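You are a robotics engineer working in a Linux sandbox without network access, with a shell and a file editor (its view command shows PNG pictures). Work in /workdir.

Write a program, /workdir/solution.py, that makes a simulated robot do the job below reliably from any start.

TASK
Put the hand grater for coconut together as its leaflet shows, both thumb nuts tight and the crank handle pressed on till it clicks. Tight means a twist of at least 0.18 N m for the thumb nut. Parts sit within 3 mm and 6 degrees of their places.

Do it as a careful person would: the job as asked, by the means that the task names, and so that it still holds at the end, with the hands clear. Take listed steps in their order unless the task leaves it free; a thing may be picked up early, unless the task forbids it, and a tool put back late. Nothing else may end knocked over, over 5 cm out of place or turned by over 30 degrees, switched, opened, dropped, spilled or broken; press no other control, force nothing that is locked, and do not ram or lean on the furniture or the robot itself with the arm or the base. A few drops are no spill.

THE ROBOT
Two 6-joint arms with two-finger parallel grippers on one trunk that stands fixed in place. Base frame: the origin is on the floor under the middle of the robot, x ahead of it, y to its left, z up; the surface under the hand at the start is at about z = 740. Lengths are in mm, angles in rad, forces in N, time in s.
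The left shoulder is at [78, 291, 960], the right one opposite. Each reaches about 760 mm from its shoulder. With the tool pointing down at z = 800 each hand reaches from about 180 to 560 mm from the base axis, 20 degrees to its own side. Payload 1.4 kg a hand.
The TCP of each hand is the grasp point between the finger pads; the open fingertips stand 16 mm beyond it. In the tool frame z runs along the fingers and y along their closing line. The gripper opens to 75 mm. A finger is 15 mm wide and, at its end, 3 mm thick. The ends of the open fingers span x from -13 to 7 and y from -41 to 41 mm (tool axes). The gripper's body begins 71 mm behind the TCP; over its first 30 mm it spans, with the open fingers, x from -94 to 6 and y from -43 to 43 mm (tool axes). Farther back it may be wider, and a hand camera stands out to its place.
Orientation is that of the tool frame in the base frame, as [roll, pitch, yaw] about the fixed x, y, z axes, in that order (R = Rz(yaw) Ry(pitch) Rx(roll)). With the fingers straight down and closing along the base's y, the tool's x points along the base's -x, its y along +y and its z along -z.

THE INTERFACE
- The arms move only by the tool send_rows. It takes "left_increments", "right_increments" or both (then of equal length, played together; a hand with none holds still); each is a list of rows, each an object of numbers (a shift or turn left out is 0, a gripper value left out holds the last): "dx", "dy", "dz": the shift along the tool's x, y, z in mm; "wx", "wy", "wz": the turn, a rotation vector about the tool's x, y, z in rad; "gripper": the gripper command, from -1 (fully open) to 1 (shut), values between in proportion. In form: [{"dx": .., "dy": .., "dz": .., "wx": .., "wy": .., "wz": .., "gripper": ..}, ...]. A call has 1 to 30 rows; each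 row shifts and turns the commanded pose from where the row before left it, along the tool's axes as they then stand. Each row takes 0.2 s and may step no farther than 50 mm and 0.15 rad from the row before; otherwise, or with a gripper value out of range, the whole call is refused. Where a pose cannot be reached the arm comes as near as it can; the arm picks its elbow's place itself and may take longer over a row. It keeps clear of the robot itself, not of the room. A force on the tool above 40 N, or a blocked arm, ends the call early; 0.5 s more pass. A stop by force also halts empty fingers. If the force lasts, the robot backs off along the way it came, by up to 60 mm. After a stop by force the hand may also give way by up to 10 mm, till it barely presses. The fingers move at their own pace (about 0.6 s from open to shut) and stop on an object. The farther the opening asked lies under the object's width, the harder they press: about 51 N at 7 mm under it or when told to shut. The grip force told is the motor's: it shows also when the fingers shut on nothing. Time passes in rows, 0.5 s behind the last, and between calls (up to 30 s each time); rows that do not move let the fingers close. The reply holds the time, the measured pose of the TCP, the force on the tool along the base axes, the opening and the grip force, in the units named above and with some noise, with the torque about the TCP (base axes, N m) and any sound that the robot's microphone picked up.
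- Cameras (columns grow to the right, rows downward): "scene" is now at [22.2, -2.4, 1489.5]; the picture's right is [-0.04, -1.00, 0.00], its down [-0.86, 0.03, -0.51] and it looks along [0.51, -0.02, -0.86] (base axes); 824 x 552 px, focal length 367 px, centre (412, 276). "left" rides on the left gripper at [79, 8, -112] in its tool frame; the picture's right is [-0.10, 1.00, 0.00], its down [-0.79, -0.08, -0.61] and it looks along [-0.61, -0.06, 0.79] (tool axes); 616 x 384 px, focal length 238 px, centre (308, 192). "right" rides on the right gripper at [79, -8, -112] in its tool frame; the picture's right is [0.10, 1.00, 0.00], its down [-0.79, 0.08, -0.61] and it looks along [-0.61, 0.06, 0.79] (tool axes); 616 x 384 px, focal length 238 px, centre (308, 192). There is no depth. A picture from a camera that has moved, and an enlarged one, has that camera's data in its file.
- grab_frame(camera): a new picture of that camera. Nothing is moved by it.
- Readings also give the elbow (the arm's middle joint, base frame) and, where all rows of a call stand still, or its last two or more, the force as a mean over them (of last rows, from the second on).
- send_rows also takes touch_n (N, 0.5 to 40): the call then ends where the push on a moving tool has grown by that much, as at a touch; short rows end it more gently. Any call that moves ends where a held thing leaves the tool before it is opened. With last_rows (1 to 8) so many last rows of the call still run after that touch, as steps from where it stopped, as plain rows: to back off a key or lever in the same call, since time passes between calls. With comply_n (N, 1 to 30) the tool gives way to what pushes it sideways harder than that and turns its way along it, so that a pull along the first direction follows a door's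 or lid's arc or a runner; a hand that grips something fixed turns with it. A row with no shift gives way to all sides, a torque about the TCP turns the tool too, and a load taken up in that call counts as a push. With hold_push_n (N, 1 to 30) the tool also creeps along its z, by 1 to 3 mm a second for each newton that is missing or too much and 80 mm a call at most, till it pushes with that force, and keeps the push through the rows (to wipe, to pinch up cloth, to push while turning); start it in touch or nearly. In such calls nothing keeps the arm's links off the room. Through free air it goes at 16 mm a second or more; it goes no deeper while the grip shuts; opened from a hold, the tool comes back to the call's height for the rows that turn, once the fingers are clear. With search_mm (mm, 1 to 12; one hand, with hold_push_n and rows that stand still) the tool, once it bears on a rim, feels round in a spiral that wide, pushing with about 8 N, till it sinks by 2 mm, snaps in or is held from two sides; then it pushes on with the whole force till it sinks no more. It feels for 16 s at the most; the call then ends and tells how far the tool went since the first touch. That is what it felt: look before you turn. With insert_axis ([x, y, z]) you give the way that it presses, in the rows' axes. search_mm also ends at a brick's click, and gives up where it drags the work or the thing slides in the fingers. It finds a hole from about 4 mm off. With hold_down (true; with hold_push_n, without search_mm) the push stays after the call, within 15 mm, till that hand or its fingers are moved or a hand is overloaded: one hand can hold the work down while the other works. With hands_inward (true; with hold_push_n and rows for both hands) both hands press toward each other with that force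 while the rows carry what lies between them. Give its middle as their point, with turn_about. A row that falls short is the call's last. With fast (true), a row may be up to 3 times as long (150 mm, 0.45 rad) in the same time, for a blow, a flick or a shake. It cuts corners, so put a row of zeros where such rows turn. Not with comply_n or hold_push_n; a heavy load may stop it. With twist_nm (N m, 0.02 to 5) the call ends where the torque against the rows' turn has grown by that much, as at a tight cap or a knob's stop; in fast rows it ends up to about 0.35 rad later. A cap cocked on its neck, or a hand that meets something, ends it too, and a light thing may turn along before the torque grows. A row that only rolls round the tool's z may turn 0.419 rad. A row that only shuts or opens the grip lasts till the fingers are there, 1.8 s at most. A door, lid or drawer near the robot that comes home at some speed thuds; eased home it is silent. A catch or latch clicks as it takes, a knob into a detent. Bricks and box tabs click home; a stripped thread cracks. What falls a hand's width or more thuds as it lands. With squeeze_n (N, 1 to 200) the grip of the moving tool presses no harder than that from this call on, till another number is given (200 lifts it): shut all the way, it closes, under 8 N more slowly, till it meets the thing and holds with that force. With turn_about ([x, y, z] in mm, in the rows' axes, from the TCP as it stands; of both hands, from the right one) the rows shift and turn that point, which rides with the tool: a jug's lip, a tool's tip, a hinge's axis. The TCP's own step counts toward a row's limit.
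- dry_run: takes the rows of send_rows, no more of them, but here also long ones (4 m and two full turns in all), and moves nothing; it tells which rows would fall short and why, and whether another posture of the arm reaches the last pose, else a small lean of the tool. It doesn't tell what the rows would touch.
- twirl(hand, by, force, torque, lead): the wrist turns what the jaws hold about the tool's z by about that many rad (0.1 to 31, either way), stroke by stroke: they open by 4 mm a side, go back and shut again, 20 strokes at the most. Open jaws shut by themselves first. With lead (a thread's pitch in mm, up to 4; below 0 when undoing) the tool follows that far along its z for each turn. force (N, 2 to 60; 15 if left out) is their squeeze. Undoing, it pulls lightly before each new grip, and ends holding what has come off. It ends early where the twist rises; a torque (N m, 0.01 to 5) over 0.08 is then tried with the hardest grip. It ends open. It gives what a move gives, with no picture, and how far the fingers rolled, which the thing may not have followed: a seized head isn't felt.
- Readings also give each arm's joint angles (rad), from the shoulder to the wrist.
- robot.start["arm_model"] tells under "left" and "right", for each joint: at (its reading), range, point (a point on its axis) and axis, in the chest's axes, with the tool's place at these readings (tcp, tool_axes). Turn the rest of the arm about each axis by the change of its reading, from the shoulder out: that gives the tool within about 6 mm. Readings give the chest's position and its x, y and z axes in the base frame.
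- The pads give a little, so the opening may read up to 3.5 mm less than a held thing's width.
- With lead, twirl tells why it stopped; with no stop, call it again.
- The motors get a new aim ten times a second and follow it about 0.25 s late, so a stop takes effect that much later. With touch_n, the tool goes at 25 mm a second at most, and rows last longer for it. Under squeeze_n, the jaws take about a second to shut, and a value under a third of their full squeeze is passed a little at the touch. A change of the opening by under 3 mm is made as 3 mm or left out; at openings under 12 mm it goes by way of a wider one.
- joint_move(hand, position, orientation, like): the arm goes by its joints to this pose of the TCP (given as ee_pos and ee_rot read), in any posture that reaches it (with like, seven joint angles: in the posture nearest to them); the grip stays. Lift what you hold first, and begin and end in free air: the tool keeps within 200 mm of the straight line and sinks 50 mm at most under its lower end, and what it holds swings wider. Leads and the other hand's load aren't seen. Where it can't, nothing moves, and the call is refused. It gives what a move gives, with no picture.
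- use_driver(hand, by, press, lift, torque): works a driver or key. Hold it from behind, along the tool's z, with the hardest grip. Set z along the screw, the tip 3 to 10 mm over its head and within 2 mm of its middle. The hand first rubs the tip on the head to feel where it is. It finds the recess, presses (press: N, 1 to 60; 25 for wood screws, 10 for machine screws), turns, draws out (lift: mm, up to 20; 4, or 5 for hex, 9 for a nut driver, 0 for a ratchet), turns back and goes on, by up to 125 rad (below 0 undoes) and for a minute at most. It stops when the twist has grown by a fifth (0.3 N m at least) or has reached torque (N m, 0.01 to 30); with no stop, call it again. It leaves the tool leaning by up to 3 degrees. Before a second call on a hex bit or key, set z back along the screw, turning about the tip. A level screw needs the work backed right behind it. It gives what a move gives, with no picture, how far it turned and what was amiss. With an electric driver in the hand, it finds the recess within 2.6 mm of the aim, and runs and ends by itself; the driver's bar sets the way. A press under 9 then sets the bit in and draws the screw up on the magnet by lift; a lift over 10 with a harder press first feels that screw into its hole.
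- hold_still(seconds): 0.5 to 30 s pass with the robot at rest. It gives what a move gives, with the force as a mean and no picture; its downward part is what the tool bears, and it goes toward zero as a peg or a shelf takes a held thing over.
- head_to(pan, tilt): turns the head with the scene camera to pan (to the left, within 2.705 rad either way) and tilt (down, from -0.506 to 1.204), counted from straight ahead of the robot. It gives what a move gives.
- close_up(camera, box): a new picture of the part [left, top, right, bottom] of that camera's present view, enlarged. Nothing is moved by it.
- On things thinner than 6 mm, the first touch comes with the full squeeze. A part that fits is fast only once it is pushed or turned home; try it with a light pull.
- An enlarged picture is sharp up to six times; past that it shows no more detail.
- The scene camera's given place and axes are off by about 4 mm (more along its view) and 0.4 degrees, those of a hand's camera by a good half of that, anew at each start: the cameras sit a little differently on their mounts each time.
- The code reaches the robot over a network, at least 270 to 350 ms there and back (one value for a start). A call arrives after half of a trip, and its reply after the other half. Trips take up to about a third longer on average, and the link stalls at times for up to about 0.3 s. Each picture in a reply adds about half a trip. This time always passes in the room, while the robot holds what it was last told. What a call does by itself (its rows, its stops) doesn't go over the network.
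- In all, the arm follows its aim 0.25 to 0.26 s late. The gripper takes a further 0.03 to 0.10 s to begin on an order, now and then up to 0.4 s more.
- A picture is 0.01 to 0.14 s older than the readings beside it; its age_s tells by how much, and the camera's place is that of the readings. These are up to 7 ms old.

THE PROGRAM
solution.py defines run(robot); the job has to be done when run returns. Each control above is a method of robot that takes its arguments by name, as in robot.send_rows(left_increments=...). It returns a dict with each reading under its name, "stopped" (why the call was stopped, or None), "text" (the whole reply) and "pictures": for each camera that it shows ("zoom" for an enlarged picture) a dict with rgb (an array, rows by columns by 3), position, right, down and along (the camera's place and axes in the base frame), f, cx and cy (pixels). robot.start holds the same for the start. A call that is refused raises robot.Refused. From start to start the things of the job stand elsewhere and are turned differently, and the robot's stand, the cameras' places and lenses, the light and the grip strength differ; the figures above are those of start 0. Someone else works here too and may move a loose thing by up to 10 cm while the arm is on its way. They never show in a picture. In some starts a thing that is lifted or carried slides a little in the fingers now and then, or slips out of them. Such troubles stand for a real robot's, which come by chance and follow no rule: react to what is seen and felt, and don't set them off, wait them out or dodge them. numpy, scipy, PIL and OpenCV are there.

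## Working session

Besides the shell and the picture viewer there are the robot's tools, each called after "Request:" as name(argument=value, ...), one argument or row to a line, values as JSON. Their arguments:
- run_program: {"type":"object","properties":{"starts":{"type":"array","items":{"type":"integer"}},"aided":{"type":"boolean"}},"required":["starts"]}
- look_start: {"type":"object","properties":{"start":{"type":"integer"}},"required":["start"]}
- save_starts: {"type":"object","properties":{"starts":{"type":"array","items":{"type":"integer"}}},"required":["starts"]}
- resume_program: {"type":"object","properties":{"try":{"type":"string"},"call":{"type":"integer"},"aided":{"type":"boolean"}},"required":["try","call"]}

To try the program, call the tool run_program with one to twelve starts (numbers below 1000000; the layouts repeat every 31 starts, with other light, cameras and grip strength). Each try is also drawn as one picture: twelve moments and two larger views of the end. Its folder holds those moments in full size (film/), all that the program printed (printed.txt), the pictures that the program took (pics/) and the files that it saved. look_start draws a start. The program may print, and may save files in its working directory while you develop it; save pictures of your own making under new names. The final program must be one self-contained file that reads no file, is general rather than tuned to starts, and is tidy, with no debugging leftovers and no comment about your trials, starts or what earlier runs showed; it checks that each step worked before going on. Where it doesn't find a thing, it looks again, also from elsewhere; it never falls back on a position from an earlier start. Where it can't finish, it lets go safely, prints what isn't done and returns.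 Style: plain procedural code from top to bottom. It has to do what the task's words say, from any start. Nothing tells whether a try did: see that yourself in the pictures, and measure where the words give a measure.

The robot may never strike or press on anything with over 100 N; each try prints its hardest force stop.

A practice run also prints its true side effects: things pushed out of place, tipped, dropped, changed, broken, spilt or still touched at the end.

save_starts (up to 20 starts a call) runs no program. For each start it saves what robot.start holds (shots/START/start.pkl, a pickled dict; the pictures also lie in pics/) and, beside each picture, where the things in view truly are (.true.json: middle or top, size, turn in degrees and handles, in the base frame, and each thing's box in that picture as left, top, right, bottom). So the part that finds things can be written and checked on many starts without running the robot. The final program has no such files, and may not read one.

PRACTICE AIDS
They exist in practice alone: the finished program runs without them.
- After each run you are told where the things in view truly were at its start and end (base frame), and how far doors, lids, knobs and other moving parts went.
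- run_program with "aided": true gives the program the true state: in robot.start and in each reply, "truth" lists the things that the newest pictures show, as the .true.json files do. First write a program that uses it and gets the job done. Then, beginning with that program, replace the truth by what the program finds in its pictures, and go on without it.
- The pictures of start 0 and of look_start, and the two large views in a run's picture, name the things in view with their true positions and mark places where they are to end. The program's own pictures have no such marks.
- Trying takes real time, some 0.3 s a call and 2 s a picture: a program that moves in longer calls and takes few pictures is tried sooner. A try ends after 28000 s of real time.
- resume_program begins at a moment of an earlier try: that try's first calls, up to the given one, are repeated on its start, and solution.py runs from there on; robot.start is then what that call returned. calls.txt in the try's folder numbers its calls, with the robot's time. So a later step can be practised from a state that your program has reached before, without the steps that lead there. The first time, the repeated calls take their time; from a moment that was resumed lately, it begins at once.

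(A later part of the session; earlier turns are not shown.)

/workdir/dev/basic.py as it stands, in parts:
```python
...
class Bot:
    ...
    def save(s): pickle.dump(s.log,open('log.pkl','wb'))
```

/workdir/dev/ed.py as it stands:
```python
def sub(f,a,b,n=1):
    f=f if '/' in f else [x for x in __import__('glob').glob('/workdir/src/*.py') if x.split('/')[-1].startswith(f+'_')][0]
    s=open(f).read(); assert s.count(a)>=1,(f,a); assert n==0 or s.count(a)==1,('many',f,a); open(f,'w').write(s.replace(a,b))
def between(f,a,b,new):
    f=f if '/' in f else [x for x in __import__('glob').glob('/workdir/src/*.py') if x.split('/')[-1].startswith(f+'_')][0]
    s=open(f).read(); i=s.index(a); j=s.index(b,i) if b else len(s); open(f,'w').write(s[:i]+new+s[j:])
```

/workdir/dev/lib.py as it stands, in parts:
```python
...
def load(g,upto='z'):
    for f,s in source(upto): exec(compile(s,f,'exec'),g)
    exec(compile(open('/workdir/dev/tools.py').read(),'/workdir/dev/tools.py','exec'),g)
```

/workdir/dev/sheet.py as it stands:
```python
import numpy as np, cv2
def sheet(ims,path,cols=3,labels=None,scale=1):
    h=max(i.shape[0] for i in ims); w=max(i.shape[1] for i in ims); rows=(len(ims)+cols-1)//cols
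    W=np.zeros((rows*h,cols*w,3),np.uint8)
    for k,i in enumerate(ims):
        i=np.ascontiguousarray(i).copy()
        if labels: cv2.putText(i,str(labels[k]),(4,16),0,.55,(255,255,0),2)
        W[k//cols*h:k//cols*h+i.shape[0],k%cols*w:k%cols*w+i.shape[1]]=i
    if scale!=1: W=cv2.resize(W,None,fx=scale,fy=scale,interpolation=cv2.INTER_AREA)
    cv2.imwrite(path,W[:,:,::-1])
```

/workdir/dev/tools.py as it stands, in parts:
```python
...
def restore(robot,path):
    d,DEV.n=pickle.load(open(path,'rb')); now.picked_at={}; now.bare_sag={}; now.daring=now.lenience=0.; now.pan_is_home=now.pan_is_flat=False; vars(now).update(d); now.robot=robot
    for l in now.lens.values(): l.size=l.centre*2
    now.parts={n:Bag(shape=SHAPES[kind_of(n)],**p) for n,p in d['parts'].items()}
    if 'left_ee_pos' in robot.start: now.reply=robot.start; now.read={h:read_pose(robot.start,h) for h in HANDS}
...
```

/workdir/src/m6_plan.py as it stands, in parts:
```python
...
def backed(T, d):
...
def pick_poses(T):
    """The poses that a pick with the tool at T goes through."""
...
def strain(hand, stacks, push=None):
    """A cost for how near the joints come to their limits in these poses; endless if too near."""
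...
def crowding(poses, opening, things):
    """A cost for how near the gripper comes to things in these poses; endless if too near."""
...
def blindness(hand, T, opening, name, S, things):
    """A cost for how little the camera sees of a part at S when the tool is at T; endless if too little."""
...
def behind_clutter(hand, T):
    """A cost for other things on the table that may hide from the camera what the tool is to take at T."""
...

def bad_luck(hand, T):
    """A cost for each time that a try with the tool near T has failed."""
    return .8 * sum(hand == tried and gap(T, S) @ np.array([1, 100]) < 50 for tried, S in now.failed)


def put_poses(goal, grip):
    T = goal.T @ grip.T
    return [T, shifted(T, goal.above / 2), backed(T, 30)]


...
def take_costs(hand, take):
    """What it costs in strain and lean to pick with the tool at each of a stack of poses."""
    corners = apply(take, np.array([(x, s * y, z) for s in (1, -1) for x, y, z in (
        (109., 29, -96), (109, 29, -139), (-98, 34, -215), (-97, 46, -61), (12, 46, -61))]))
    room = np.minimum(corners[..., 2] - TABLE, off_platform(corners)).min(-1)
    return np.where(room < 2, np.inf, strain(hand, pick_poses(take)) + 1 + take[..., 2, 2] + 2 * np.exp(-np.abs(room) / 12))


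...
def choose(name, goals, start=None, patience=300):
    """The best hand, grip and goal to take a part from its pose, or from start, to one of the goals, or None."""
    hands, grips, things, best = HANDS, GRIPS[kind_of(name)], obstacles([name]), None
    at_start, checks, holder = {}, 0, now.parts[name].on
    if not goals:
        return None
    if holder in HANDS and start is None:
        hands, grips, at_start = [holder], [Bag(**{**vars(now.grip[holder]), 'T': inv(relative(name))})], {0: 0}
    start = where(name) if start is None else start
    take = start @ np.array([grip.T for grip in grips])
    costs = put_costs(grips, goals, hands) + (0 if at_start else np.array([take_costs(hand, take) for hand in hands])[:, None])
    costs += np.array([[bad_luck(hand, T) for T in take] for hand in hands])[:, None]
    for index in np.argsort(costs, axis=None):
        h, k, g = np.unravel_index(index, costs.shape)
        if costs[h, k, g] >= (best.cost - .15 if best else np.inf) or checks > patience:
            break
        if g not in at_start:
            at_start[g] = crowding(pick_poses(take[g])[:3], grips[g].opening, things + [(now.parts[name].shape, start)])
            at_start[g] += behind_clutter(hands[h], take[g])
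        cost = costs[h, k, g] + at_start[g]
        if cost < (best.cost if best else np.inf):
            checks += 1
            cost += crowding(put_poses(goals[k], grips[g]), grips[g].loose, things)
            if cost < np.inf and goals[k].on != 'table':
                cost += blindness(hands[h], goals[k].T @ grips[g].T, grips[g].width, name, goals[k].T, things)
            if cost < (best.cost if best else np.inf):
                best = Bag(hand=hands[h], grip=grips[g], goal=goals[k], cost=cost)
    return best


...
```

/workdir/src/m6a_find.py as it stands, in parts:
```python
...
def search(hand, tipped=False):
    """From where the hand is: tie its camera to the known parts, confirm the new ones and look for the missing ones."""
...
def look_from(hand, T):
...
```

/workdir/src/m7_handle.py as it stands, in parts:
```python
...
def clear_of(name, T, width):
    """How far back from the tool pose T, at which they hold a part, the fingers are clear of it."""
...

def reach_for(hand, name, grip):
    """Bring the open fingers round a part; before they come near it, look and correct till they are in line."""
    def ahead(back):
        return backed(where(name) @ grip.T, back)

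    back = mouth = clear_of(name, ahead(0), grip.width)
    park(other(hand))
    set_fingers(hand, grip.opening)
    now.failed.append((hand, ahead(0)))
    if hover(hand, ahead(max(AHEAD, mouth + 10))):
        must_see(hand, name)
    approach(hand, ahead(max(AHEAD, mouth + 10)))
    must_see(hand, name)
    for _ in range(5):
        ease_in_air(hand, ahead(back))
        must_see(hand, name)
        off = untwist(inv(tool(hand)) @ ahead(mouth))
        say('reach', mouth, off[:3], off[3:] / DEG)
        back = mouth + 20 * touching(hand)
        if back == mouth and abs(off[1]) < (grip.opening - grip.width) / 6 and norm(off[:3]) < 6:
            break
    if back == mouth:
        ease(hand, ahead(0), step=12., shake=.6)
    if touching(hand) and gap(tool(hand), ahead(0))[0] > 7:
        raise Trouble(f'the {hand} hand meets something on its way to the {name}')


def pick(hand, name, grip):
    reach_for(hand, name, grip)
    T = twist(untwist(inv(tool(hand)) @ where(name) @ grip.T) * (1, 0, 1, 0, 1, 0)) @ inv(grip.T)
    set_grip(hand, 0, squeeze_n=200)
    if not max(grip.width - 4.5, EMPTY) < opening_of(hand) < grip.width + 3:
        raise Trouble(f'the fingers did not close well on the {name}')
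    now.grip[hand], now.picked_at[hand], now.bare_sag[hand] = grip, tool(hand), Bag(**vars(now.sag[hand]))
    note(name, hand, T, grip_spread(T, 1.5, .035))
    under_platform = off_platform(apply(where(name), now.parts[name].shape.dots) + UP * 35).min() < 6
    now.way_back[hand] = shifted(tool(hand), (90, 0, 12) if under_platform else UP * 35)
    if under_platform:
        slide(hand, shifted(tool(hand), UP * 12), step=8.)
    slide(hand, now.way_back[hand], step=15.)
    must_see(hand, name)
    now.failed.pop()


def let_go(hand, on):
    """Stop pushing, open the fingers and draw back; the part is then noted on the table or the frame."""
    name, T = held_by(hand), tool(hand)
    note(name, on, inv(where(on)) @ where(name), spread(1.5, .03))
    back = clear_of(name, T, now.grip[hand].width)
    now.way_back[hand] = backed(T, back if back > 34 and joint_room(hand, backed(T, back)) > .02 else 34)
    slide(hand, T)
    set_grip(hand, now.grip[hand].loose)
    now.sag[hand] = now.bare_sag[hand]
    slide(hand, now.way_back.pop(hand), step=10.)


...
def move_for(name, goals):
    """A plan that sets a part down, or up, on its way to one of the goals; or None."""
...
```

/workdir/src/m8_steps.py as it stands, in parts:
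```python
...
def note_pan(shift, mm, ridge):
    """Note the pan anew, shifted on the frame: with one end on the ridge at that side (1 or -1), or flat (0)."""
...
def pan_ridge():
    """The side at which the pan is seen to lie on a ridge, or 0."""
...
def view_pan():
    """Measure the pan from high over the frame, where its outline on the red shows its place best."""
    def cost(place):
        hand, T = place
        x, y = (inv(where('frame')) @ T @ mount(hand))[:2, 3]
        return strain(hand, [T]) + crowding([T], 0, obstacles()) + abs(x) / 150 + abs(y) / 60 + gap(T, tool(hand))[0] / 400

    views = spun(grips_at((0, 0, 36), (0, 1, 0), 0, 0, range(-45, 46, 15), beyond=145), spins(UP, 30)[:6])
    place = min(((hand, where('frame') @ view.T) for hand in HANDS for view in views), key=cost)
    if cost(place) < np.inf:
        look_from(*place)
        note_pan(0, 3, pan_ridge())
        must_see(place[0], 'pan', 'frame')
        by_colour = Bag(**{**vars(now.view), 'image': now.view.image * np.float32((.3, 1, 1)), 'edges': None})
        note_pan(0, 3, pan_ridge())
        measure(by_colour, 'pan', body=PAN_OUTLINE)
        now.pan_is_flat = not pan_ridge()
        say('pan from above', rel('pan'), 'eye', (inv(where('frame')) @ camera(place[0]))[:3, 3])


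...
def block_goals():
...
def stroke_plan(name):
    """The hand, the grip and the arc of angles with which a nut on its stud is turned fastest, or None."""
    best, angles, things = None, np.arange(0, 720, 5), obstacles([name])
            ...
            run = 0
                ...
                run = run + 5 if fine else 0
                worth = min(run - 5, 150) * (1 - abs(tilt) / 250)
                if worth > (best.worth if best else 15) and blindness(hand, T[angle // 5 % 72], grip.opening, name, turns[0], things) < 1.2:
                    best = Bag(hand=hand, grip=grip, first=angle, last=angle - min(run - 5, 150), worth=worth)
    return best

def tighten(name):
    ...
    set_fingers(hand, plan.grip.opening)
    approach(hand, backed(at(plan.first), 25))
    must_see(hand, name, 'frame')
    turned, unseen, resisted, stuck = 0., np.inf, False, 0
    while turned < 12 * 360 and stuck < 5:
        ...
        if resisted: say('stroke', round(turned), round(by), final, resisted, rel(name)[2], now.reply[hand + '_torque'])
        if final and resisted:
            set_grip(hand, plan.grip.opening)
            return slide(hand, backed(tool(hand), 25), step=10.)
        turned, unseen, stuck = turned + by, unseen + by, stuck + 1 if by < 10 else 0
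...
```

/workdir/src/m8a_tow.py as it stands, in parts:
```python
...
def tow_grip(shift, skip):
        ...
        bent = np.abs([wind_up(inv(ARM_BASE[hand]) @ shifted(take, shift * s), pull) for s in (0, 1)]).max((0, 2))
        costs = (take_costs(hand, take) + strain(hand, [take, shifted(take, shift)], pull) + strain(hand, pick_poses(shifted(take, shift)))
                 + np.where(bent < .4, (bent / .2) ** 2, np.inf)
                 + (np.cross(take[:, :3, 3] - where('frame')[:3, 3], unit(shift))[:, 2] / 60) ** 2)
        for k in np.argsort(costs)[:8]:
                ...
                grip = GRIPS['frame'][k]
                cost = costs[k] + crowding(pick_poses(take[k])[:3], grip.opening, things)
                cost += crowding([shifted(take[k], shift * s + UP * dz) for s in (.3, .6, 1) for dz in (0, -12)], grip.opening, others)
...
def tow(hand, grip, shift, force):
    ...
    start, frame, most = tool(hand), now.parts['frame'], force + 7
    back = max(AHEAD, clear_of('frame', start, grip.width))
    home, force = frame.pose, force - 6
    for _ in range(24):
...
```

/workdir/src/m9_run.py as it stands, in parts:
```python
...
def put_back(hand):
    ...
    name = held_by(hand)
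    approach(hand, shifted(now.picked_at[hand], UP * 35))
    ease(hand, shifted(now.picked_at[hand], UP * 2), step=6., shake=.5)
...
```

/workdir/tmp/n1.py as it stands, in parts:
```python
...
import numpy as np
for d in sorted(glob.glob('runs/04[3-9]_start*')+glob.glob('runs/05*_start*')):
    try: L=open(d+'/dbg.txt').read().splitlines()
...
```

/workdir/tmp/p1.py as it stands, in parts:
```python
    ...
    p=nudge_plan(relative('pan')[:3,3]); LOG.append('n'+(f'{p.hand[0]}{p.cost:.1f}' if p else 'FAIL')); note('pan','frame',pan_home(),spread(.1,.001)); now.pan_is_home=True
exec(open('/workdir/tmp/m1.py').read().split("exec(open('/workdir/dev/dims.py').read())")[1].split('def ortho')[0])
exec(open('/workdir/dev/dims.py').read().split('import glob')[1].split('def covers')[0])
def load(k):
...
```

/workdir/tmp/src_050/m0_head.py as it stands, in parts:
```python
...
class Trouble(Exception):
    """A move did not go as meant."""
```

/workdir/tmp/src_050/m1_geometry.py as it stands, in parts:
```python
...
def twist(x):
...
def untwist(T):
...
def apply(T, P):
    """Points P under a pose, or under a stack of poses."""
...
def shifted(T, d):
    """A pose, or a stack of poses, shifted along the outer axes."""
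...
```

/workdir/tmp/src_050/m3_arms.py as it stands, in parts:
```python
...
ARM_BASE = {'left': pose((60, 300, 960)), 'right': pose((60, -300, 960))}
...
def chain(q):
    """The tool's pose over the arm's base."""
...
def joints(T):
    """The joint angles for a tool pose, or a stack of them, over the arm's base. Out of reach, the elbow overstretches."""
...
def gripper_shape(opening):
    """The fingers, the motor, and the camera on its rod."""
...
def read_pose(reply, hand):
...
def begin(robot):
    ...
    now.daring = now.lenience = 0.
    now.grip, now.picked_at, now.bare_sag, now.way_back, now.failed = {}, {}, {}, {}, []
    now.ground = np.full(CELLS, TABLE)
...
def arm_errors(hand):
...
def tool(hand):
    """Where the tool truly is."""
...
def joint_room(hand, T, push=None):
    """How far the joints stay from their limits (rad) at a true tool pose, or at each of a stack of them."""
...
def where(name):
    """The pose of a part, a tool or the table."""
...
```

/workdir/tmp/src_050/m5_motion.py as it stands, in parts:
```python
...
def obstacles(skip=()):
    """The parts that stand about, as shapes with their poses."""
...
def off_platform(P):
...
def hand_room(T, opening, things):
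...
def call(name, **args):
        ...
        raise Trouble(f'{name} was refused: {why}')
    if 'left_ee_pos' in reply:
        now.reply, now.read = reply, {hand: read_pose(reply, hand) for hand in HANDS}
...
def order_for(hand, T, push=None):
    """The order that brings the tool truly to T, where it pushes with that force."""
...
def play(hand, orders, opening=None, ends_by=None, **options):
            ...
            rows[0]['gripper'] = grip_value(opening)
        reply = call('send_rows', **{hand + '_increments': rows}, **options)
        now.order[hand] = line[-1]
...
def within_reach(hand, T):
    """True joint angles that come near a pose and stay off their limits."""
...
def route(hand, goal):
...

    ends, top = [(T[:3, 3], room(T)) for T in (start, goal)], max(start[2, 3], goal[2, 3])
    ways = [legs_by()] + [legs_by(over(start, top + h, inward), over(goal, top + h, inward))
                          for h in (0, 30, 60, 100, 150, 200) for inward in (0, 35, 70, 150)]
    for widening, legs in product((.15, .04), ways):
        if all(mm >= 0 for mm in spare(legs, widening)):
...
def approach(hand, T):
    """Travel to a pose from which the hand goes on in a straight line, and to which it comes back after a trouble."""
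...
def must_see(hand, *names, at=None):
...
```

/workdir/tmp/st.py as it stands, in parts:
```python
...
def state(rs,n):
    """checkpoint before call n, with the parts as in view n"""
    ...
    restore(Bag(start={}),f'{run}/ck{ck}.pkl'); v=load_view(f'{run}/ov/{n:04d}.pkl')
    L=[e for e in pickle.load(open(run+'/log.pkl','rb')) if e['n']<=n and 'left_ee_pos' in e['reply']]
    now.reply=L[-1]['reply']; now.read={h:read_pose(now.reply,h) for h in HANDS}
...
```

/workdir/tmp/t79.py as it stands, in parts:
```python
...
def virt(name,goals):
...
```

```bash
cd /workdir; cat > tmp/b1.py <<'E'
exec(open('/workdir/dev/dims.py').read())
import re
np.set_printoptions(precision=0,suppress=True)
seen=set()
for run in sorted(glob.glob('runs/*_start*')):
    try: L=pickle.load(open(run+'/log.pkl','rb'))
    except Exception: continue
    for e in L:
        t=e['reply'].get('text','')
        m=re.search(r'(left|right) hand out of reach.*?\(row \d+: (.*?); short by ([\d.]+) mm and ([\d.]+)',t)
        if m and 'left_ee_pos' in e['reply']:
            h=m[1]; T=read_pose(e['reply'],h); key=(run,tuple(np.round(T[:3,3]/15)))
            if key in seen: continue
            seen.add(key)
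            print(run[5:].replace('_start','.'),e['n'],h[0],m[2][:32],m[3],'tcp',T[:3,3],'wrist',apply(T,-TCP),'motor',apply(T,(-53,0,-215)),'cam',apply(T,(88,0,-118)),'elbow',np.array(e['reply'][h+'_elbow']))
E
python tmp/b1.py | cut -c1-230 | tail -40
```

```text
004.0 33 l joint 4 at its end (1 is at the  1.0 tcp [507.  92. 948.] wrist [ 505.   98. 1120.] motor [ 503.  104. 1169.] cam [ 468.  204. 1034.] elbow [ 271.  204. 1118.]
004.0 40 l joint 4 at its end (1 is at the  10.0 tcp [362.  51. 993.] wrist [ 397.   57. 1162.] motor [ 403.   59. 1211.] cam [ 268.   48. 1107.] elbow [ 194.  203. 1180.]
004.0 83 r joint 4 at its end (1 is at the  12.0 tcp [352. -58. 994.] wrist [ 393.  -57. 1161.] motor [ 402.  -57. 1210.] cam [ 262.  -63. 1110.] elbow [ 194. -203. 1180.]
008.0 102 l the arm would meet the robot's b 12.0 tcp [299. 134. 788.] wrist [276. 144. 959.] motor [ 266.  147. 1007.] cam [173. 152. 864.] elbow [ 121.  256. 1218.]
008.0 103 l the arm would meet the robot's b 11.0 tcp [299. 134. 786.] wrist [277. 143. 957.] motor [ 267.  146. 1005.] cam [174. 152. 862.] elbow [ 123.  254. 1218.]
026.0 443 r the arm can't take that pose fro 0.0 tcp [ 552. -113.  859.] wrist [ 533.  -56. 1020.] motor [ 524.  -39. 1066.] cam [427. -87. 933.] elbow [ 302. -175. 1039.]
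045.31 174 r the arm can't take that pose fro 0.0 tcp [376.  41. 855.] wrist [278.  37. 996.] motor [ 246.   35. 1034.] cam [230.  25. 864.] elbow [ 139. -177. 1192.]
045.31 191 r joint 4 at its end (1 is at the  7.0 tcp [435.  -5. 942.] wrist [ 444.    7. 1114.] motor [ 443.    9. 1163.] cam [ 327.  -19. 1041.] elbow [ 252. -147. 1098.]
045.42 415 l the arm would meet the robot's b 8.0 tcp [229. 192. 937.] wrist [ 192.  210. 1104.] motor [ 178.  217. 1151.] cam [109. 252. 998.] elbow [ -45.  372. 1179.]
045.8 240 r the arm can't take that pose fro 0.0 tcp [381.  75. 852.] wrist [261.  75. 976.] motor [ 224.   74. 1008.] cam [235.  65. 838.] elbow [ 141. -150. 1177.]
045.8 259 r the arm can't take that pose fro 16.0 tcp [ 555. -150.  935.] wrist [ 544. -140. 1107.] motor [ 537. -138. 1156.] cam [ 435. -158. 1020.] elbow [ 304. -219. 1076.]
048.36 182 r the arm can't take that pose fro 0.0 tcp [381. -61. 853.] wrist [259. -36. 972.] motor [ 221.  -29. 1003.] cam [239. -29. 833.] elbow [ 125. -214. 1209.]
048.44 235 l the arm can't take that pose fro 0.0 tcp [366. -86. 849.] wrist [248. -82. 974.] motor [ 212.  -81. 1008.] cam [220. -74. 837.] elbow [ 136.  145. 1175.]
048.44 273 l joint 4 at its end (1 is at the  18.0 tcp [498. 337. 970.] wrist [ 507.  360. 1141.] motor [ 508.  369. 1189.] cam [ 434.  441. 1053.] elbow [ 261.  327. 1150.]
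050.67 284 l the arm would meet the robot's b 4.0 tcp [322. -77. 884.] wrist [ 200.  -51. 1002.] motor [ 162.  -43. 1034.] cam [177. -59. 864.] elbow [ 105.  187. 1203.]
051.24 186 r the arm would meet the robot's b 28.0 tcp [325. -59. 846.] wrist [227. -63. 988.] motor [ 196.  -64. 1026.] cam [178. -58. 856.] elbow [  96. -248. 1220.]
051.30 319 l the arm would meet the robot's b 5.0 tcp [355. -65. 851.] wrist [236. -78. 974.] motor [ 199.  -82. 1007.] cam [210. -83. 836.] elbow [ 132.  145. 1177.]
051.30 322 l the arm would meet the robot's b 10.0 tcp [327. -72. 854.] wrist [209. -82. 980.] motor [ 173.  -85. 1013.] cam [181. -85. 842.] elbow [ 120.  146. 1181.]
```

```bash
cd /workdir; cat > tmp/b2.py <<'E'
exec(open('/workdir/dev/dims.py').read())
import re
np.set_printoptions(precision=0,suppress=True)
G=gripper_shape(40)
rows=[]
for run in sorted(glob.glob('runs/04[4-9]_start*')+glob.glob('runs/05*_start*')):
    try: L=pickle.load(open(run+'/log.pkl','rb'))
    except Exception: continue
    for e in L:
        r=e['reply']; t=r.get('text','')
        if 'left_ee_pos' not in r: continue
        m=re.search(r'(left|right) hand out of reach.*?\(row \d+: (.*?); short by ([\d.]+) mm and ([\d.]+)',t)
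        for h in HANDS:
            if h+'_increments' not in e['args']: continue
            T=read_pose(r,h); P=apply(T,G.dots); d=off_platform(P)
            if m and m[1]==h: print('X',run[5:].replace('_start','.'),e['n'],m[2][:60],m[3],m[4],'off %.0f'%d.min(),P[d.argmin()],G.dots[d.argmin()],'q',joints(inv(ARM_BASE[h])@T)/DEG)
            elif d.min()<22: rows.append((round(d.min()),run[5:].replace('_start','.'),e['n'],P[d.argmin()],G.dots[d.argmin()]))
seen=set()
for r in sorted(rows,key=lambda r:r[0]):
    if r[1] not in seen and len(seen)<14: seen.add(r[1]); print('ok',*r)
E
python tmp/b2.py | cut -c1-230 | awk '!/51.24 1(8[7-9]|9)/'
```

```text
X 045.31 174 the arm can't take that pose from this posture 0.0 0.07 off 33 [198.  50. 860.] [ 109.   29. -139.] q [ 57.  28. 108.   8.  38.  37.]
X 045.31 191 joint 4 at its end (1 is at the shoulder) 7.0 0.017 off 151 [ 306.    5. 1014.] [109.  29. -96.] q [39. 58. 25. 88.  8. 27.]
X 045.42 415 the arm would meet the robot's body 8.0 0.017 off 57 [221. 171. 920.] [  6. -23.  16.] q [-34. -34. 140.  46.  -4.  -7.]
X 045.8 240 the arm can't take that pose from this posture 0.0 0.052 off 40 [205.  92. 829.] [ 109.   29. -139.] q [ 62.  35. 104.   2.  48.  38.]
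X 045.8 259 the arm can't take that pose from this posture 16.0 0.017 off 240 [ 405. -131. 1032.] [ 109.   29. -139.] q [18. 65. 12. 84.  7. 10.]
X 048.36 182 the arm can't take that pose from this posture 0.0 0.052 off 40 [205. -51. 824.] [ 109.  -29. -139.] q [ 53.  19. 130.  -7.  53.  47.]
X 048.44 235 the arm can't take that pose from this posture 0.0 0.052 off 24 [ 189. -100.  829.] [ 109.  -29. -139.] q [-64.  35. 103.   4. -48. -40.]
X 048.44 273 joint 4 at its end (1 is at the shoulder) 18.0 0.087 off 232 [ 397.  447. 1069.] [ 109.  -29. -139.] q [ 8. 44. 45. 88. 20. 60.]
X 050.67 284 the arm would meet the robot's body 4.0 0.0 off -10 [153. -27. 853.] [ 109.   29. -139.] q [-68.  23. 117.  -4. -48. -43.]
X 051.24 186 the arm would meet the robot's body 28.0 0.0 off -10 [155. -86. 847.] [ 109.  -29. -130.] q [ 55.   9. 137.  -1.  38.  44.]
X 051.30 319 the arm would meet the robot's body 5.0 0.017 off 13 [178. -58. 828.] [ 109.   29. -139.] q [-65.  35. 102.  15. -55. -58.]
X 051.30 322 the arm would meet the robot's body 10.0 0.017 off -16 [149. -59. 835.] [ 109.   29. -139.] q [-69.  33. 102.  20. -54. -61.]
ok -16 051.30 321 [149. -59. 835.] [ 109.   29. -139.]
ok -13 045.32 233 [152. -55. 844.] [ 109.   29. -139.]
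ok -13 049.63 251 [152. -57. 840.] [ 109.   29. -139.]
ok -12 048.44 236 [149. -99. 851.] [ 109.  -29. -139.]
ok -7 051.20 257 [158.  57. 854.] [ 109.   29. -139.]
ok -3 048.41 201 [162. 448. 852.] [-52.  46. -61.]
ok -2 050.63 475 [ 162. -165.  861.] [109.  29. -96.]
ok -1 044.16 176 [164. 294. 857.] [109.  29. -99.]
ok -1 045.8 241 [164.  93. 853.] [ 109.   29. -139.]
ok 0 048.36 183 [165. -42. 844.] [ 109.  -29. -139.]
ok 0 048.47 192 [165. 292. 858.] [109.  29. -99.]
ok 0 050.79 80 [164. 125. 863.] [ 69.  29. -96.]
ok 1 045.42 173 [166. 174. 859.] [109. -29. -99.]
ok 1 051.25 467 [ 166. -129.  861.] [109.  29. -99.]
```

```bash
cd /workdir; cat > tmp/e3.py <<'E'
import sys; sys.path.insert(0,'dev')
from ed import *
between('m6','def bad_luck(hand, T):','def put_poses','''def bad_luck(hand, T):
    """A cost for each time that a try with the tool near T has failed; endless for two, while other ways are left."""
    count = sum(hand == tried and gap(T, S) @ np.array([1, 100]) < 50 for tried, S in now.failed)
    return .8 * count if count < 2 + 5 * now.daring else np.inf


''')
sub('m6',"""    room = np.minimum(corners[..., 2] - TABLE, off_platform(corners)).min(-1)
""","""    drawn_back = corners - take[..., None, :3, 2] * (AHEAD + 10)
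    room = np.min([corners[..., 2] - TABLE, off_platform(corners), off_platform(drawn_back) - 6 + 10 * now.daring], 0).min(-1)
""")
sub('m6',"""            at_start[g] += behind_clutter(hands[h], take[g])
""","""            if at_start[g] < np.inf:
                at_start[g] += behind_clutter(hands[h], take[g])
                at_start[g] += blindness(hands[h], backed(take[g], AHEAD), grips[g].opening, name, start, things)
""")
sub('m8a',"""        costs = (take_costs(hand, take) + strain(hand, [take, shifted(take, shift)], pull) + strain(hand, pick_poses(shifted(take, shift)))
                 + np.where(bent < .4, (bent / .2) ** 2, np.inf)
""","""        costs = (take_costs(hand, take) + take_costs(hand, shifted(take, shift)) - 1 - take[:, 2, 2]
                 + strain(hand, [take, shifted(take, shift)], pull) + np.where(bent < .4, (bent / .2) ** 2, np.inf)
""")
sub('m8a',"cost = costs[k] + crowding(pick_poses(take[k])[:3], grip.opening, things)","cost = costs[k] + bad_luck(hand, take[k]) + crowding(pick_poses(take[k])[:3], grip.opening, things)")
sub('m8',"""                worth = min(run - 5, 150) * (1 - abs(tilt) / 250)
                if worth > (best.worth if best else 15) and blindness(hand, T[angle // 5 % 72], grip.opening, name, turns[0], things) < 1.2:
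""","""                first = T[angle // 5 % 72]
                worth = min(run - 5, 150) * (1 - abs(tilt) / 250) / (1 + bad_luck(hand, first))
                if worth > (best.worth if best else 15) and blindness(hand, first, grip.opening, name, turns[0], things) < 1.2:
""")
sub('m8',"""    approach(hand, backed(at(plan.first), 25))
    must_see(hand, name, 'frame')
""","""    now.failed.append((hand, at(plan.first)))
    approach(hand, backed(at(plan.first), 25))
    must_see(hand, name, 'frame')
""")
sub('m8',"""        if final and resisted:
            set_grip""","""        if final and resisted:
            now.failed.pop()
            set_grip""")
sub('m8',"""        return strain(hand, [T]) + crowding([T], 0, obstacles()) + abs(x) / 150 + abs(y) / 60 + gap(T, tool(hand))[0] / 400
""","""        return (strain(hand, [T]) + crowding([T], 0, obstacles()) + bad_luck(hand, T)
                + abs(x) / 150 + abs(y) / 60 + gap(T, tool(hand))[0] / 400)
""")
sub('m8',"""        look_from(*place)
        note_pan(0, 3, pan_ridge())
        must_see(place[0], 'pan', 'frame')
""","""        now.failed.append(place)
        look_from(*place)
        note_pan(0, 3, pan_ridge())
        must_see(place[0], 'pan', 'frame')
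        now.failed.pop()
""")
E
python tmp/e3.py; ls shots | tr '\n' ' '; (python tmp/p1.py 0,1,2,3,4,5,6,7,8,9,51.20,51.21,51.22,51.23,51.24 > tmp/pa2.txt 2>&1 &  python tmp/p1.py 10,11,12,13,14,15,16,17,18,19,51.25,51.26,51.27,51.28,51.29,51.30 > tmp/pb2.txt 2>&1; wait); cat tmp/pa2.txt tmp/pb2.txt | cut -c1-260
```

```text
0 1 10 11 12 13 14 15 16 17 18 19 2 3 4 5 6 7 8 9 0 pa l1.5/p15 nr0.7 (rol r2) (pus l1) TOW r40 -105,-15 571>469 nr0.5 bl l0.5 bl r1.1 ro r1.4 <469> ho l0.9/30 nu r1.2/15 [r10/140] nu r1.6/30 [r10/140] cr r2.4 pu l1.4 9s
1 pa l1.6/p15 nl0.7 (blo l1) bl l0.6 (blo r2) bl r0.9 (rol r2) TOW l40 -105,-15 572>474 nl1.4 ro r2.3 <474> ho l0.4/20 nu r1.3/15 [l30/150] nu r1.3/15 [r10/130] (cra r2) cr r1.3 pu r1.3 17s
2 pa l1.7/p0 nl1.3 (blo l1) (rol r2) (nut r1) TOW l50 -120,15 590>474 nl0.5 bl l0.3 bl l0.5 ro r1.4 <474> ho l1.1/20 nu r1.0/0 [l10/140] (nut r3) nu l1.6/30 [l10/140] cr l1.3 pu r1.5 18s
3 pa r1.3/p0 nr0.8 bl r1.7 (blo r2) bl r2.0 (rol l2) (nut r1) TOW r60 -120,15 590>476 nr1.3 ro r1.6 <476> ho l2.9/50 nu r1.1/0 [r10/140] nu r1.5/30 [r10/130] cr r1.6 pu r1.2 16s
4 pa r2.1/p15 nr0.6 (rol r2) TOW r50 -75,0 546>471 nr0.5 bl r0.6 bl r0.3 ro r1.2 <471> ho r0.9/30 nu r0.8/0 [r30/140] nu r1.2/15 [r10/150] cr r1.0 pu r1.0 7s
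5 pa l1.2/p8 nl0.8 (rol r2) (nut r1) TOW l40 -105,0 569>475 nl0.5 bl l0.4 (blo l2) bl l0.8 ro r1.3 <475> ho l1.2/20 nu l0.9/0 [l30/150] nu r1.3/0 [r10/120] cr r1.0 pu r1.6 13s
6 pa l2.1/p15 nl0.7 (blo l1) bl l0.8 (blo l2) bl l1.4 (rol r2) TOW l40 -150,-15 619>491 nl1.4 ro r2.5 <491> ho l0.5/10 nu r1.5/30 [l20/110] nu r1.5/30 [l30/150] (pus r1) cr r1.3 pu r1.3 13s
7 (pan l1) (pan r1) (blo l1) (rol l2) (hop r4) (nut r1) TOW r50 -195,15 678>488 pa r1.3/p15 nl0.4 bl l0.3 bl l0.7 ro r2.6 <488> ho r1.7/40 nu l1.4/0 [l30/150] nu l2.1/30 [l20/100] cr r2.1 pu r2.9 51s
8 pa l4.1/p15 nl1.0 bl l1.2 bl r1.9 (rol r2) (nut r1) TOW r50 -150,0 621>487 nl1.3 ro r2.4 <487> ho l1.2/30 nu r1.4/15 [l30/150] nu r1.5/30 [r40/85] (pus r1) cr r1.0 pu r1.3 15s
9 pa l1.2/p8 nr0.5 bl r1.0 bl r0.9 (nut r3) ro r2.4 <497> ho l2.6/40 nu r1.4/15 [l30/140] nu r1.5/30 [r40/75] (cra r3) cr r1.3 pu r1.3 7s
51.20 pa l1.9/p15 nr1.0 bl r1.3 bl l1.4 (cra r2) (rol l2) TOW l50 -150,0 610>473 nr1.3 ro l1.8 <473> ho l1.3/30 nu r1.3/15 [r10/150] (nut r4) nu r1.6/30 [r10/150] (cra r5) cr l2.6 pu r1.2 12s
51.21 pa l1.3/p8 nl1.0 bl r1.4 (blo r3) bl l1.6 (rol l3) TOW l50 -150,-30 634>486 nr1.3 ro l1.2 <486> ho l1.3/30 nu l0.9/0 [l30/150] nu r1.5/30 [r40/75] (cra r3) cr r1.2 pu r1.5 11s
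51.22 pa l1.5/p15 nr0.7 (rol l1) TOW l40 -45,-15 518>470 nr0.5 bl r0.7 bl l0.9 ro r2.7 <470> ho l1.9/40 nu r1.2/0 [r10/150] nu r1.5/0 [r10/145] (pus r2) cr r1.4 pu r1.4 7s
51.23 pa l1.8/p15 nl0.7 bl l0.9 (blo l2) bl l1.5 (rol l2) (nut l2) TOW l40 -180,0 626>473 nl1.3 ro l1.1 <473> ho l0.4/10 nu r1.6/30 [l10/150] nu l0.8/0 [l30/150] cr r1.2 pu r1.5 16s
51.24 pa r2.0/p15 nr1.0 bl r1.4 bl r4.2 (rol r2) (pus r1) TOW r60 -135,-45 622>480 nr1.2 ro r2.8 <480> ho l3.2/50 nu r0.9/0 [r10/135] nu r1.4/0 [r10/135] (pus r2) cr r1.2 pu r1.5 9s
10 pa l1.5/p15 nl0.5 (blo l1) bl l0.4 bl l0.7 ro l2.4 <507> ho l0.4/10 nu l0.9/0 [l30/150] nu l1.7/30 [l30/80] (pus l1) cr l1.3 pu l1.0 10s
11 pa l1.3/p8 nl0.7 bl l1.2 bl r1.6 (rol r2) (cra r2) TOW l40 -150,-45 622>470 nl1.3 ro r1.2 <470> ho l1.0/20 nu r1.4/0 [r10/130] nu r1.3/0 [l30/150] cr r1.2 pu r1.5 13s
12 pa l1.5/p8 nl0.6 bl l0.7 bl l2.7 (rol l2) TOW l60 -105,0 570>466 nl1.3 ro l1.1 <466> ho l2.0/40 nu l1.7/30 [l10/125] (nut l3) nu l1.2/0 [l10/150] cr l1.0 pu l1.1 14s
13 pa l3.8/p15 nr0.8 bl r1.0 bl l1.1 (rol r2) TOW r50 -120,0 581>472 nr1.3 ro r2.2 <472> ho l1.0/30 nu r1.4/15 [l30/150] nu r1.3/15 [r10/130] cr r1.2 pu r1.3 10s
14 pa l1.4/p15 nl0.5 bl l2.0 bl l2.3 ro l1.2 <496> ho l0.5/0 nu l0.9/0 [l30/150] nu l1.7/30 [r70/70] cr l1.4 pu l1.5 5s
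15 pa l1.3/p8 nl0.8 (blo l1) bl l0.8 (blo l2) bl r1.7 (rol l2) (nut r2) TOW l40 -180,0 623>471 nl1.3 ro l1.0 <471> ho l0.5/10 nu r1.3/15 [r10/125] nu r1.4/15 [l30/150] (cra l3) cr r1.2 pu r1.3 20s
16 pa l1.1/p8 nl0.5 (rol l3) TOW l40 -60,0 523>466 nl0.4 bl l1.6 bl l1.8 ro l1.2 <466> ho l0.3/0 nu l0.9/0 [l30/150] nu l1.7/30 [l10/150] cr l1.6 pu l1.0 7s
17 pa l2.0/p15 nr0.5 bl r1.4 (blo l3) bl l0.8 ro r3.1 <470> ho l1.5/30 nu r1.2/0 [l30/150] nu r1.4/0 [r40/85] (pus r1) (cra r3) cr r1.2 pu r1.5 9s
18 pa l1.4/p15 nl0.5 (rol l4) bl l0.5 bl l0.5 ro l4.0 <528> (hop l4) ho l1.6/20 nu l0.9/0 [l30/150] nu l1.6/30 [l30/65] cr l1.5 pu l1.3 23s
19 pa r1.4/p0 nr0.7 bl r0.8 bl r1.7 (rol r2) TOW r50 -90,0 559>473 nr1.3 ro r1.2 <473> ho l1.8/40 nu r1.1/0 [r10/140] nu r1.5/30 [r10/130] cr r1.0 pu r1.2 8s
51.25 pa l1.2/p8 nl0.5 bl l1.9 bl r0.7 ro l3.3 <505> ho l0.4/20 nu r1.8/30 [l30/150] nu l1.9/30 [l20/95] (pus r1) (cra r3) cr r1.5 pu l1.8 5s
51.26 pa l1.4/p15 nl0.7 bl r1.7 bl l0.7 (rol l3) TOW l40 -150,-45 611>472 nl1.4 ro l1.1 <472> ho l0.6/10 nu r1.4/0 [r10/140] nu l0.8/0 [l30/150] cr r1.3 pu r1.3 8s
51.27 (rol l3) (pan l5) pa l1.4/p0 nl0.8 (rol r3) TOW l20 -90,0 558>469 nl0.4 bl l0.2 bl l2.9 (rol r5) ro l1.1 <469> ho l0.4/10 nu l0.8/0 [l30/135] (nut r5) nu l1.2/15 [l10/145] cr l1.3 pu l1.4 16s
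51.28 pa l1.4/p0 nr0.7 (rol l2) (cra r2) TOW r40 -90,-15 565>474 nr0.5 bl r0.4 (blo r1) bl r0.8 ro l2.1 <474> ho l1.9/40 nu r1.1/15 [l30/150] nu r1.5/15 [r10/100] cr r1.2 pu r1.2 8s
51.29 pa l1.3/p8 nr0.8 (rol r2) TOW r40 -105,-15 574>470 nr0.5 bl r0.7 bl l0.8 ro r1.1 <470> ho l1.7/40 nu r1.2/15 [l30/150] nu r1.2/15 [r10/110] cr r1.6 pu r1.2 7s
51.30 pa l1.2/p8 nl0.8 (blo l1) bl l0.9 (blo l2) bl r1.6 (rol l1) (cra r2) TOW l40 -180,-60 640>472 nl1.4 ro l1.1 <472> ho l0.8/20 nu r1.2/15 [l30/150] nu r1.6/15 [r10/115] cr r1.2 pu r1.2 12s
```

```bash
cd /workdir; cat > tmp/t24.py <<'E'
exec(open('/workdir/tmp/st.py').read())
np.set_printoptions(precision=1,suppress=True)
v=state('51.24',183)
p=choose('block 2',block_goals()); print(p.hand,p.cost,untwist(p.grip.T))
G=gripper_shape(42)
for b in (0,45,50,55):
    T=backed(where('block 2')@p.grip.T,b); R=ARM_BASE[p.hand]@chain(order_for(p.hand,T))
    for S in (T,R):
        P=apply(S,G.dots); d=off_platform(P); print(b,'%.0f'%d.min(),P[d.argmin()],S[:3,3],end=' | ')
    print()
print(arm_errors(p.hand)[1]/DEG)
q=move_for('block 2',block_goals()); print(q.hand,q.cost)
E
python tmp/t24.py; sed -n '/^def joint_room/,/^$/p;/^def least_bend/,/^$/p;/^def arm_errors/,/^$/p;/^def tool/,/^$/p' src/m3_arms.py
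```

```text
right 4.257795624202431 [ -0.  -12.7  31.5   1.7   1.7  -0.8]
0 64 [229.4 -35.4 777.3] [406.  -63.8 771.4] | 0 63 [228.3 -89.  776.1] [405.2 -62.3 770.8] | 
45 30 [194.9 -35.5 806.2] [371.6 -63.9 800.3] | 45 29 [193.7 -89.  805.3] [370.6 -62.3 799.9] | 
50 26 [191.1 -35.5 809.4] [367.7 -63.9 803.5] | 50 25 [189.8 -89.  808.6] [366.7 -62.3 803.1] | 
55 22 [187.3 -35.5 812.6] [363.9 -63.9 806.8] | 55 21 [185.9 -89.  811.8] [362.9 -62.3 806.3] | 
[ 0.4 -0.   0.3 -0.2  0.4 -1. ]
right 3.289758240718617
def arm_errors(hand):
    k = now.x[SLOT[hand]]
    return ARM_BASE[hand] @ twist(k[12:18]), k[:6] + k[6:12]

def tool(hand):
    """Where the tool truly is."""
    base, errors = arm_errors(hand)
    return base @ chain(read_joints(hand) + errors)

def least_bend(hand, turn):
    """An arm near its full stretch is unsteady. The shift of its base counts toward the stretch."""
    x, y = now.x[SLOT[hand]][12:14]
    return CROOK + 2 * np.arccos((505 - np.maximum(x * np.cos(turn) + y * np.sin(turn), -6)) / (UPPER_ARM + FOREARM))

def joint_room(hand, T, push=None):
    """How far the joints stay from their limits (rad) at a true tool pose, or at each of a stack of them."""
    base, errors = arm_errors(hand)
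    true = joints(inv(base) @ T) + (0 if push is None else wind_up(inv(base) @ T, push))
    room = np.minimum(true - errors - JOINT_LOW, JOINT_HIGH - true + errors)
    room[..., 2] = np.minimum(room[..., 2], (true[..., 2] - least_bend(hand, true[..., 0])) / 2 + .04)
    return room.min(-1)
```

```bash
cd /workdir; cat >> tmp/t24.py <<'E'
L=pickle.load(open('runs/051_start24/log.pkl','rb'))
for e in L:
    if e['n']==185: T=read_pose(e['reply'],'right')
    if e['n']==186:
        for r in e['args']['right_increments']:
            T=T@twist(np.array([r[k] for k in ('dx','dy','dz','wx','wy','wz')])); P=apply(T,G.dots); d=off_platform(P); print(T[:3,3],'%.0f'%d.min(),P[d.argmin()])
T=where('block 2')@p.grip.T; m=clear_of('block 2',T,23); print('mouth',m)
A=backed(T,max(45,m+10)); H=arm_errors('right')[0]@chain(within_reach('right',shifted(A,UP*70))); print(A[:3,3],H[:3,3],hand_room(H,42,obstacles()))
E
python tmp/t24.py | tail -15; dev/d.sh 51.24 184 4 "." | cut -c1-150
```

```text
right 3.289758240718617
[ 530.2 -110.2  908.4] 198 [ 362.8 -127.1  969.4]
[499.7 -89.8 912.3] 165 [ 330.  -107.3  966.5]
[466.5 -73.9 914.7] 130 [294.6 -92.5 961.1]
[431.2 -63.2 915.4] 92 [257.4 -83.4 953.1]
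[394.8 -57.9 914.2] 68 [232.  -22.8 930.6]
[358.  -58.5 910.7] 42 [206.  -83.8 905. ]
[322.2 -65.1 904.8] 21 [178.2 -92.2 883.6]
[322.2 -65.1 904.8] 21 [178.2 -92.2 883.6]
[324.4 -61.5 874.7] 4 [168.7 -88.7 863.5]
[324.3 -61.2 844.4] -12 [147.6 -88.7 851.1]
[321.9 -64.3 814.3] -20 [145.1 -91.8 821.1]
[321.9 -64.3 814.3] -20 [145.1 -91.8 821.1]
mouth 60
[352.4 -64.  816.4] [352.4 -64.  886.4] 22.534756654209332
[184|266] rows right 2} pos [559.3 -134.3 905.3] F [0.3 0.3 0.2] M [0. -0.04 -0.01] w 32.6 g 0.2 
[185|267] rows right 1} pos [557.2 -134.9 904.7] F [1.2 0.4 0.2] M [0.01 0.05 0.02] w 41.6 g 0.1 
[186|270] rows right 12} pos [324.6 -58.6 846.4] F [0.6 -0.3 0.7] M [-0.05 0.06 -0.02] w 41.6 g 0.0 right hand out of reach, approached as far as the 
[186|270] TROUBLE block 2 the right arm stopped: out of reach 
```

```bash
cd /workdir; cat > tmp/e4.py <<'E'
import sys; sys.path.insert(0,'dev')
from ed import *
sub('m7','''def reach_for(hand, name, grip):''','''def room_behind(hand, T, opening, things, least, wanted):
    """How far the hand can draw straight back from T: as far as is wanted if there is room, and no less than least."""
    return next((back for back in np.arange(wanted, least, -4.)
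                 if hand_room(backed(T, back), opening, things) > 5 and joint_room(hand, backed(T, back)) > .02), least)


def reach_for(hand, name, grip):''')
sub('m7','''    back = mouth = clear_of(name, ahead(0), grip.width)
''','''    mouth = clear_of(name, ahead(0), grip.width)
    far = room_behind(hand, ahead(0), grip.opening, obstacles([name]), AHEAD, mouth + 10)
    back = mouth = min(mouth, far)
''')
sub('m7','ahead(max(AHEAD, mouth + 10))','ahead(far)',0)
sub('m7','''    back = clear_of(name, T, now.grip[hand].width)
    now.way_back[hand] = backed(T, back if back > 34 and joint_room(hand, backed(T, back)) > .02 else 34)
''','''    back = room_behind(hand, T, now.grip[hand].loose, obstacles([name]), 34, clear_of(name, T, now.grip[hand].width))
    now.way_back[hand] = backed(T, back)
''')
sub('m8a',"""    back = max(AHEAD, clear_of('frame', start, grip.width))
""","""    back = room_behind(hand, shifted(start, shift), grip.opening, [], AHEAD, clear_of('frame', start, grip.width))
""")
sub('m7','''    now.way_back[hand] = shifted(tool(hand), (90, 0, 12) if under_platform else UP * 35)
''','''    now.way_back[hand] = now.lifted_to[hand] = shifted(tool(hand), (90, 0, 12) if under_platform else UP * 35)
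''')
sub('m9',"approach(hand, shifted(now.picked_at[hand], UP * 35))","approach(hand, now.lifted_to[hand])")
sub('m3',"now.grip, now.picked_at, now.bare_sag, now.way_back, now.failed = {}, {}, {}, {}, []","now.grip, now.picked_at, now.lifted_to, now.bare_sag, now.way_back, now.failed = {}, {}, {}, {}, {}, []")
sub('/workdir/dev/tools.py',"now.picked_at={}; now.bare_sag={};","now.picked_at={}; now.lifted_to={}; now.bare_sag={};")
sub('m5','''    ends, top = [(T[:3, 3], room(T)) for T in (start, goal)], max(start[2, 3], goal[2, 3])
''','''    ends, top = [(T[:3, 3], room(T)) for T in (start, goal)], max(start[2, 3], goal[2, 3])
    if min(off_platform(apply(goal, gripper_shape(0).corners))) < -6:
        raise Trouble(f'the {hand} hand would meet the robot')
''')
E
python tmp/e4.py; cat > tmp/t27.py <<'E'
exec(open('/workdir/tmp/t79.py').read().split("v=state")[0])
v=state('51.27',484); virt('nut 2',nut_goals)
v=state('51.24',183); virt('block 2',block_goals)
E
python tmp/t27.py; cat runs/051_start*/dbg.txt | grep -c "ok=False"; grep -h TROUBLE runs/051_start{21,30}/dbg.txt | cut -c1-200
```

```text
   move nut 2 left 4.1 [0. 0. 0.] [500. 340. 740.]
PLAN nut 2 left 1.35 [-0.97  1.67 20.48  1.45  2.52 -0.19] [-60.   -55.   137.    -0.    -0.    -2.09]
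   pick nut 2 left tilt -15
   4s
PLAN block 2 right 4.26 [ -0.   -12.71  31.47   1.7    1.7   -0.79] [60.  0. 82.  0.  0.  0.]
   pick block 2 right tilt -50
   0s
11
[138|238] TROUBLE block 1 the right camera does not find the block 1 
[344|618] TROUBLE roller the left arm stopped: stopped in row 4 (left hand): the held thing left the tool; the commanded pose is now the measured one 
[131|220] TROUBLE block 1 the left arm stopped: stopped in row 6 (left hand): the held thing left the tool; the commanded pose is now the measured one 
[319|559] TROUBLE frame the left arm stopped: out of reach 
[322|562] TROUBLE frame the left arm stopped: out of reach 
```

```bash
cd /workdir; ls runs/051_start22/film; python -c "
from PIL import Image
im=Image.open('runs/051_start22/film.png'); print(im.size)
w,h=im.size; im.crop((0,int(h*.55),w,h)).save('tmp/a.png')"
```

```text
00_0s.png
01_33s.png
02_89s.png
03_132s.png
04_185s.png
05_296s.png
06_416s.png
07_634s.png
08_744s.png
09_874s.png
10_1084s.png
11_1248s.png
(1280, 1000)
```

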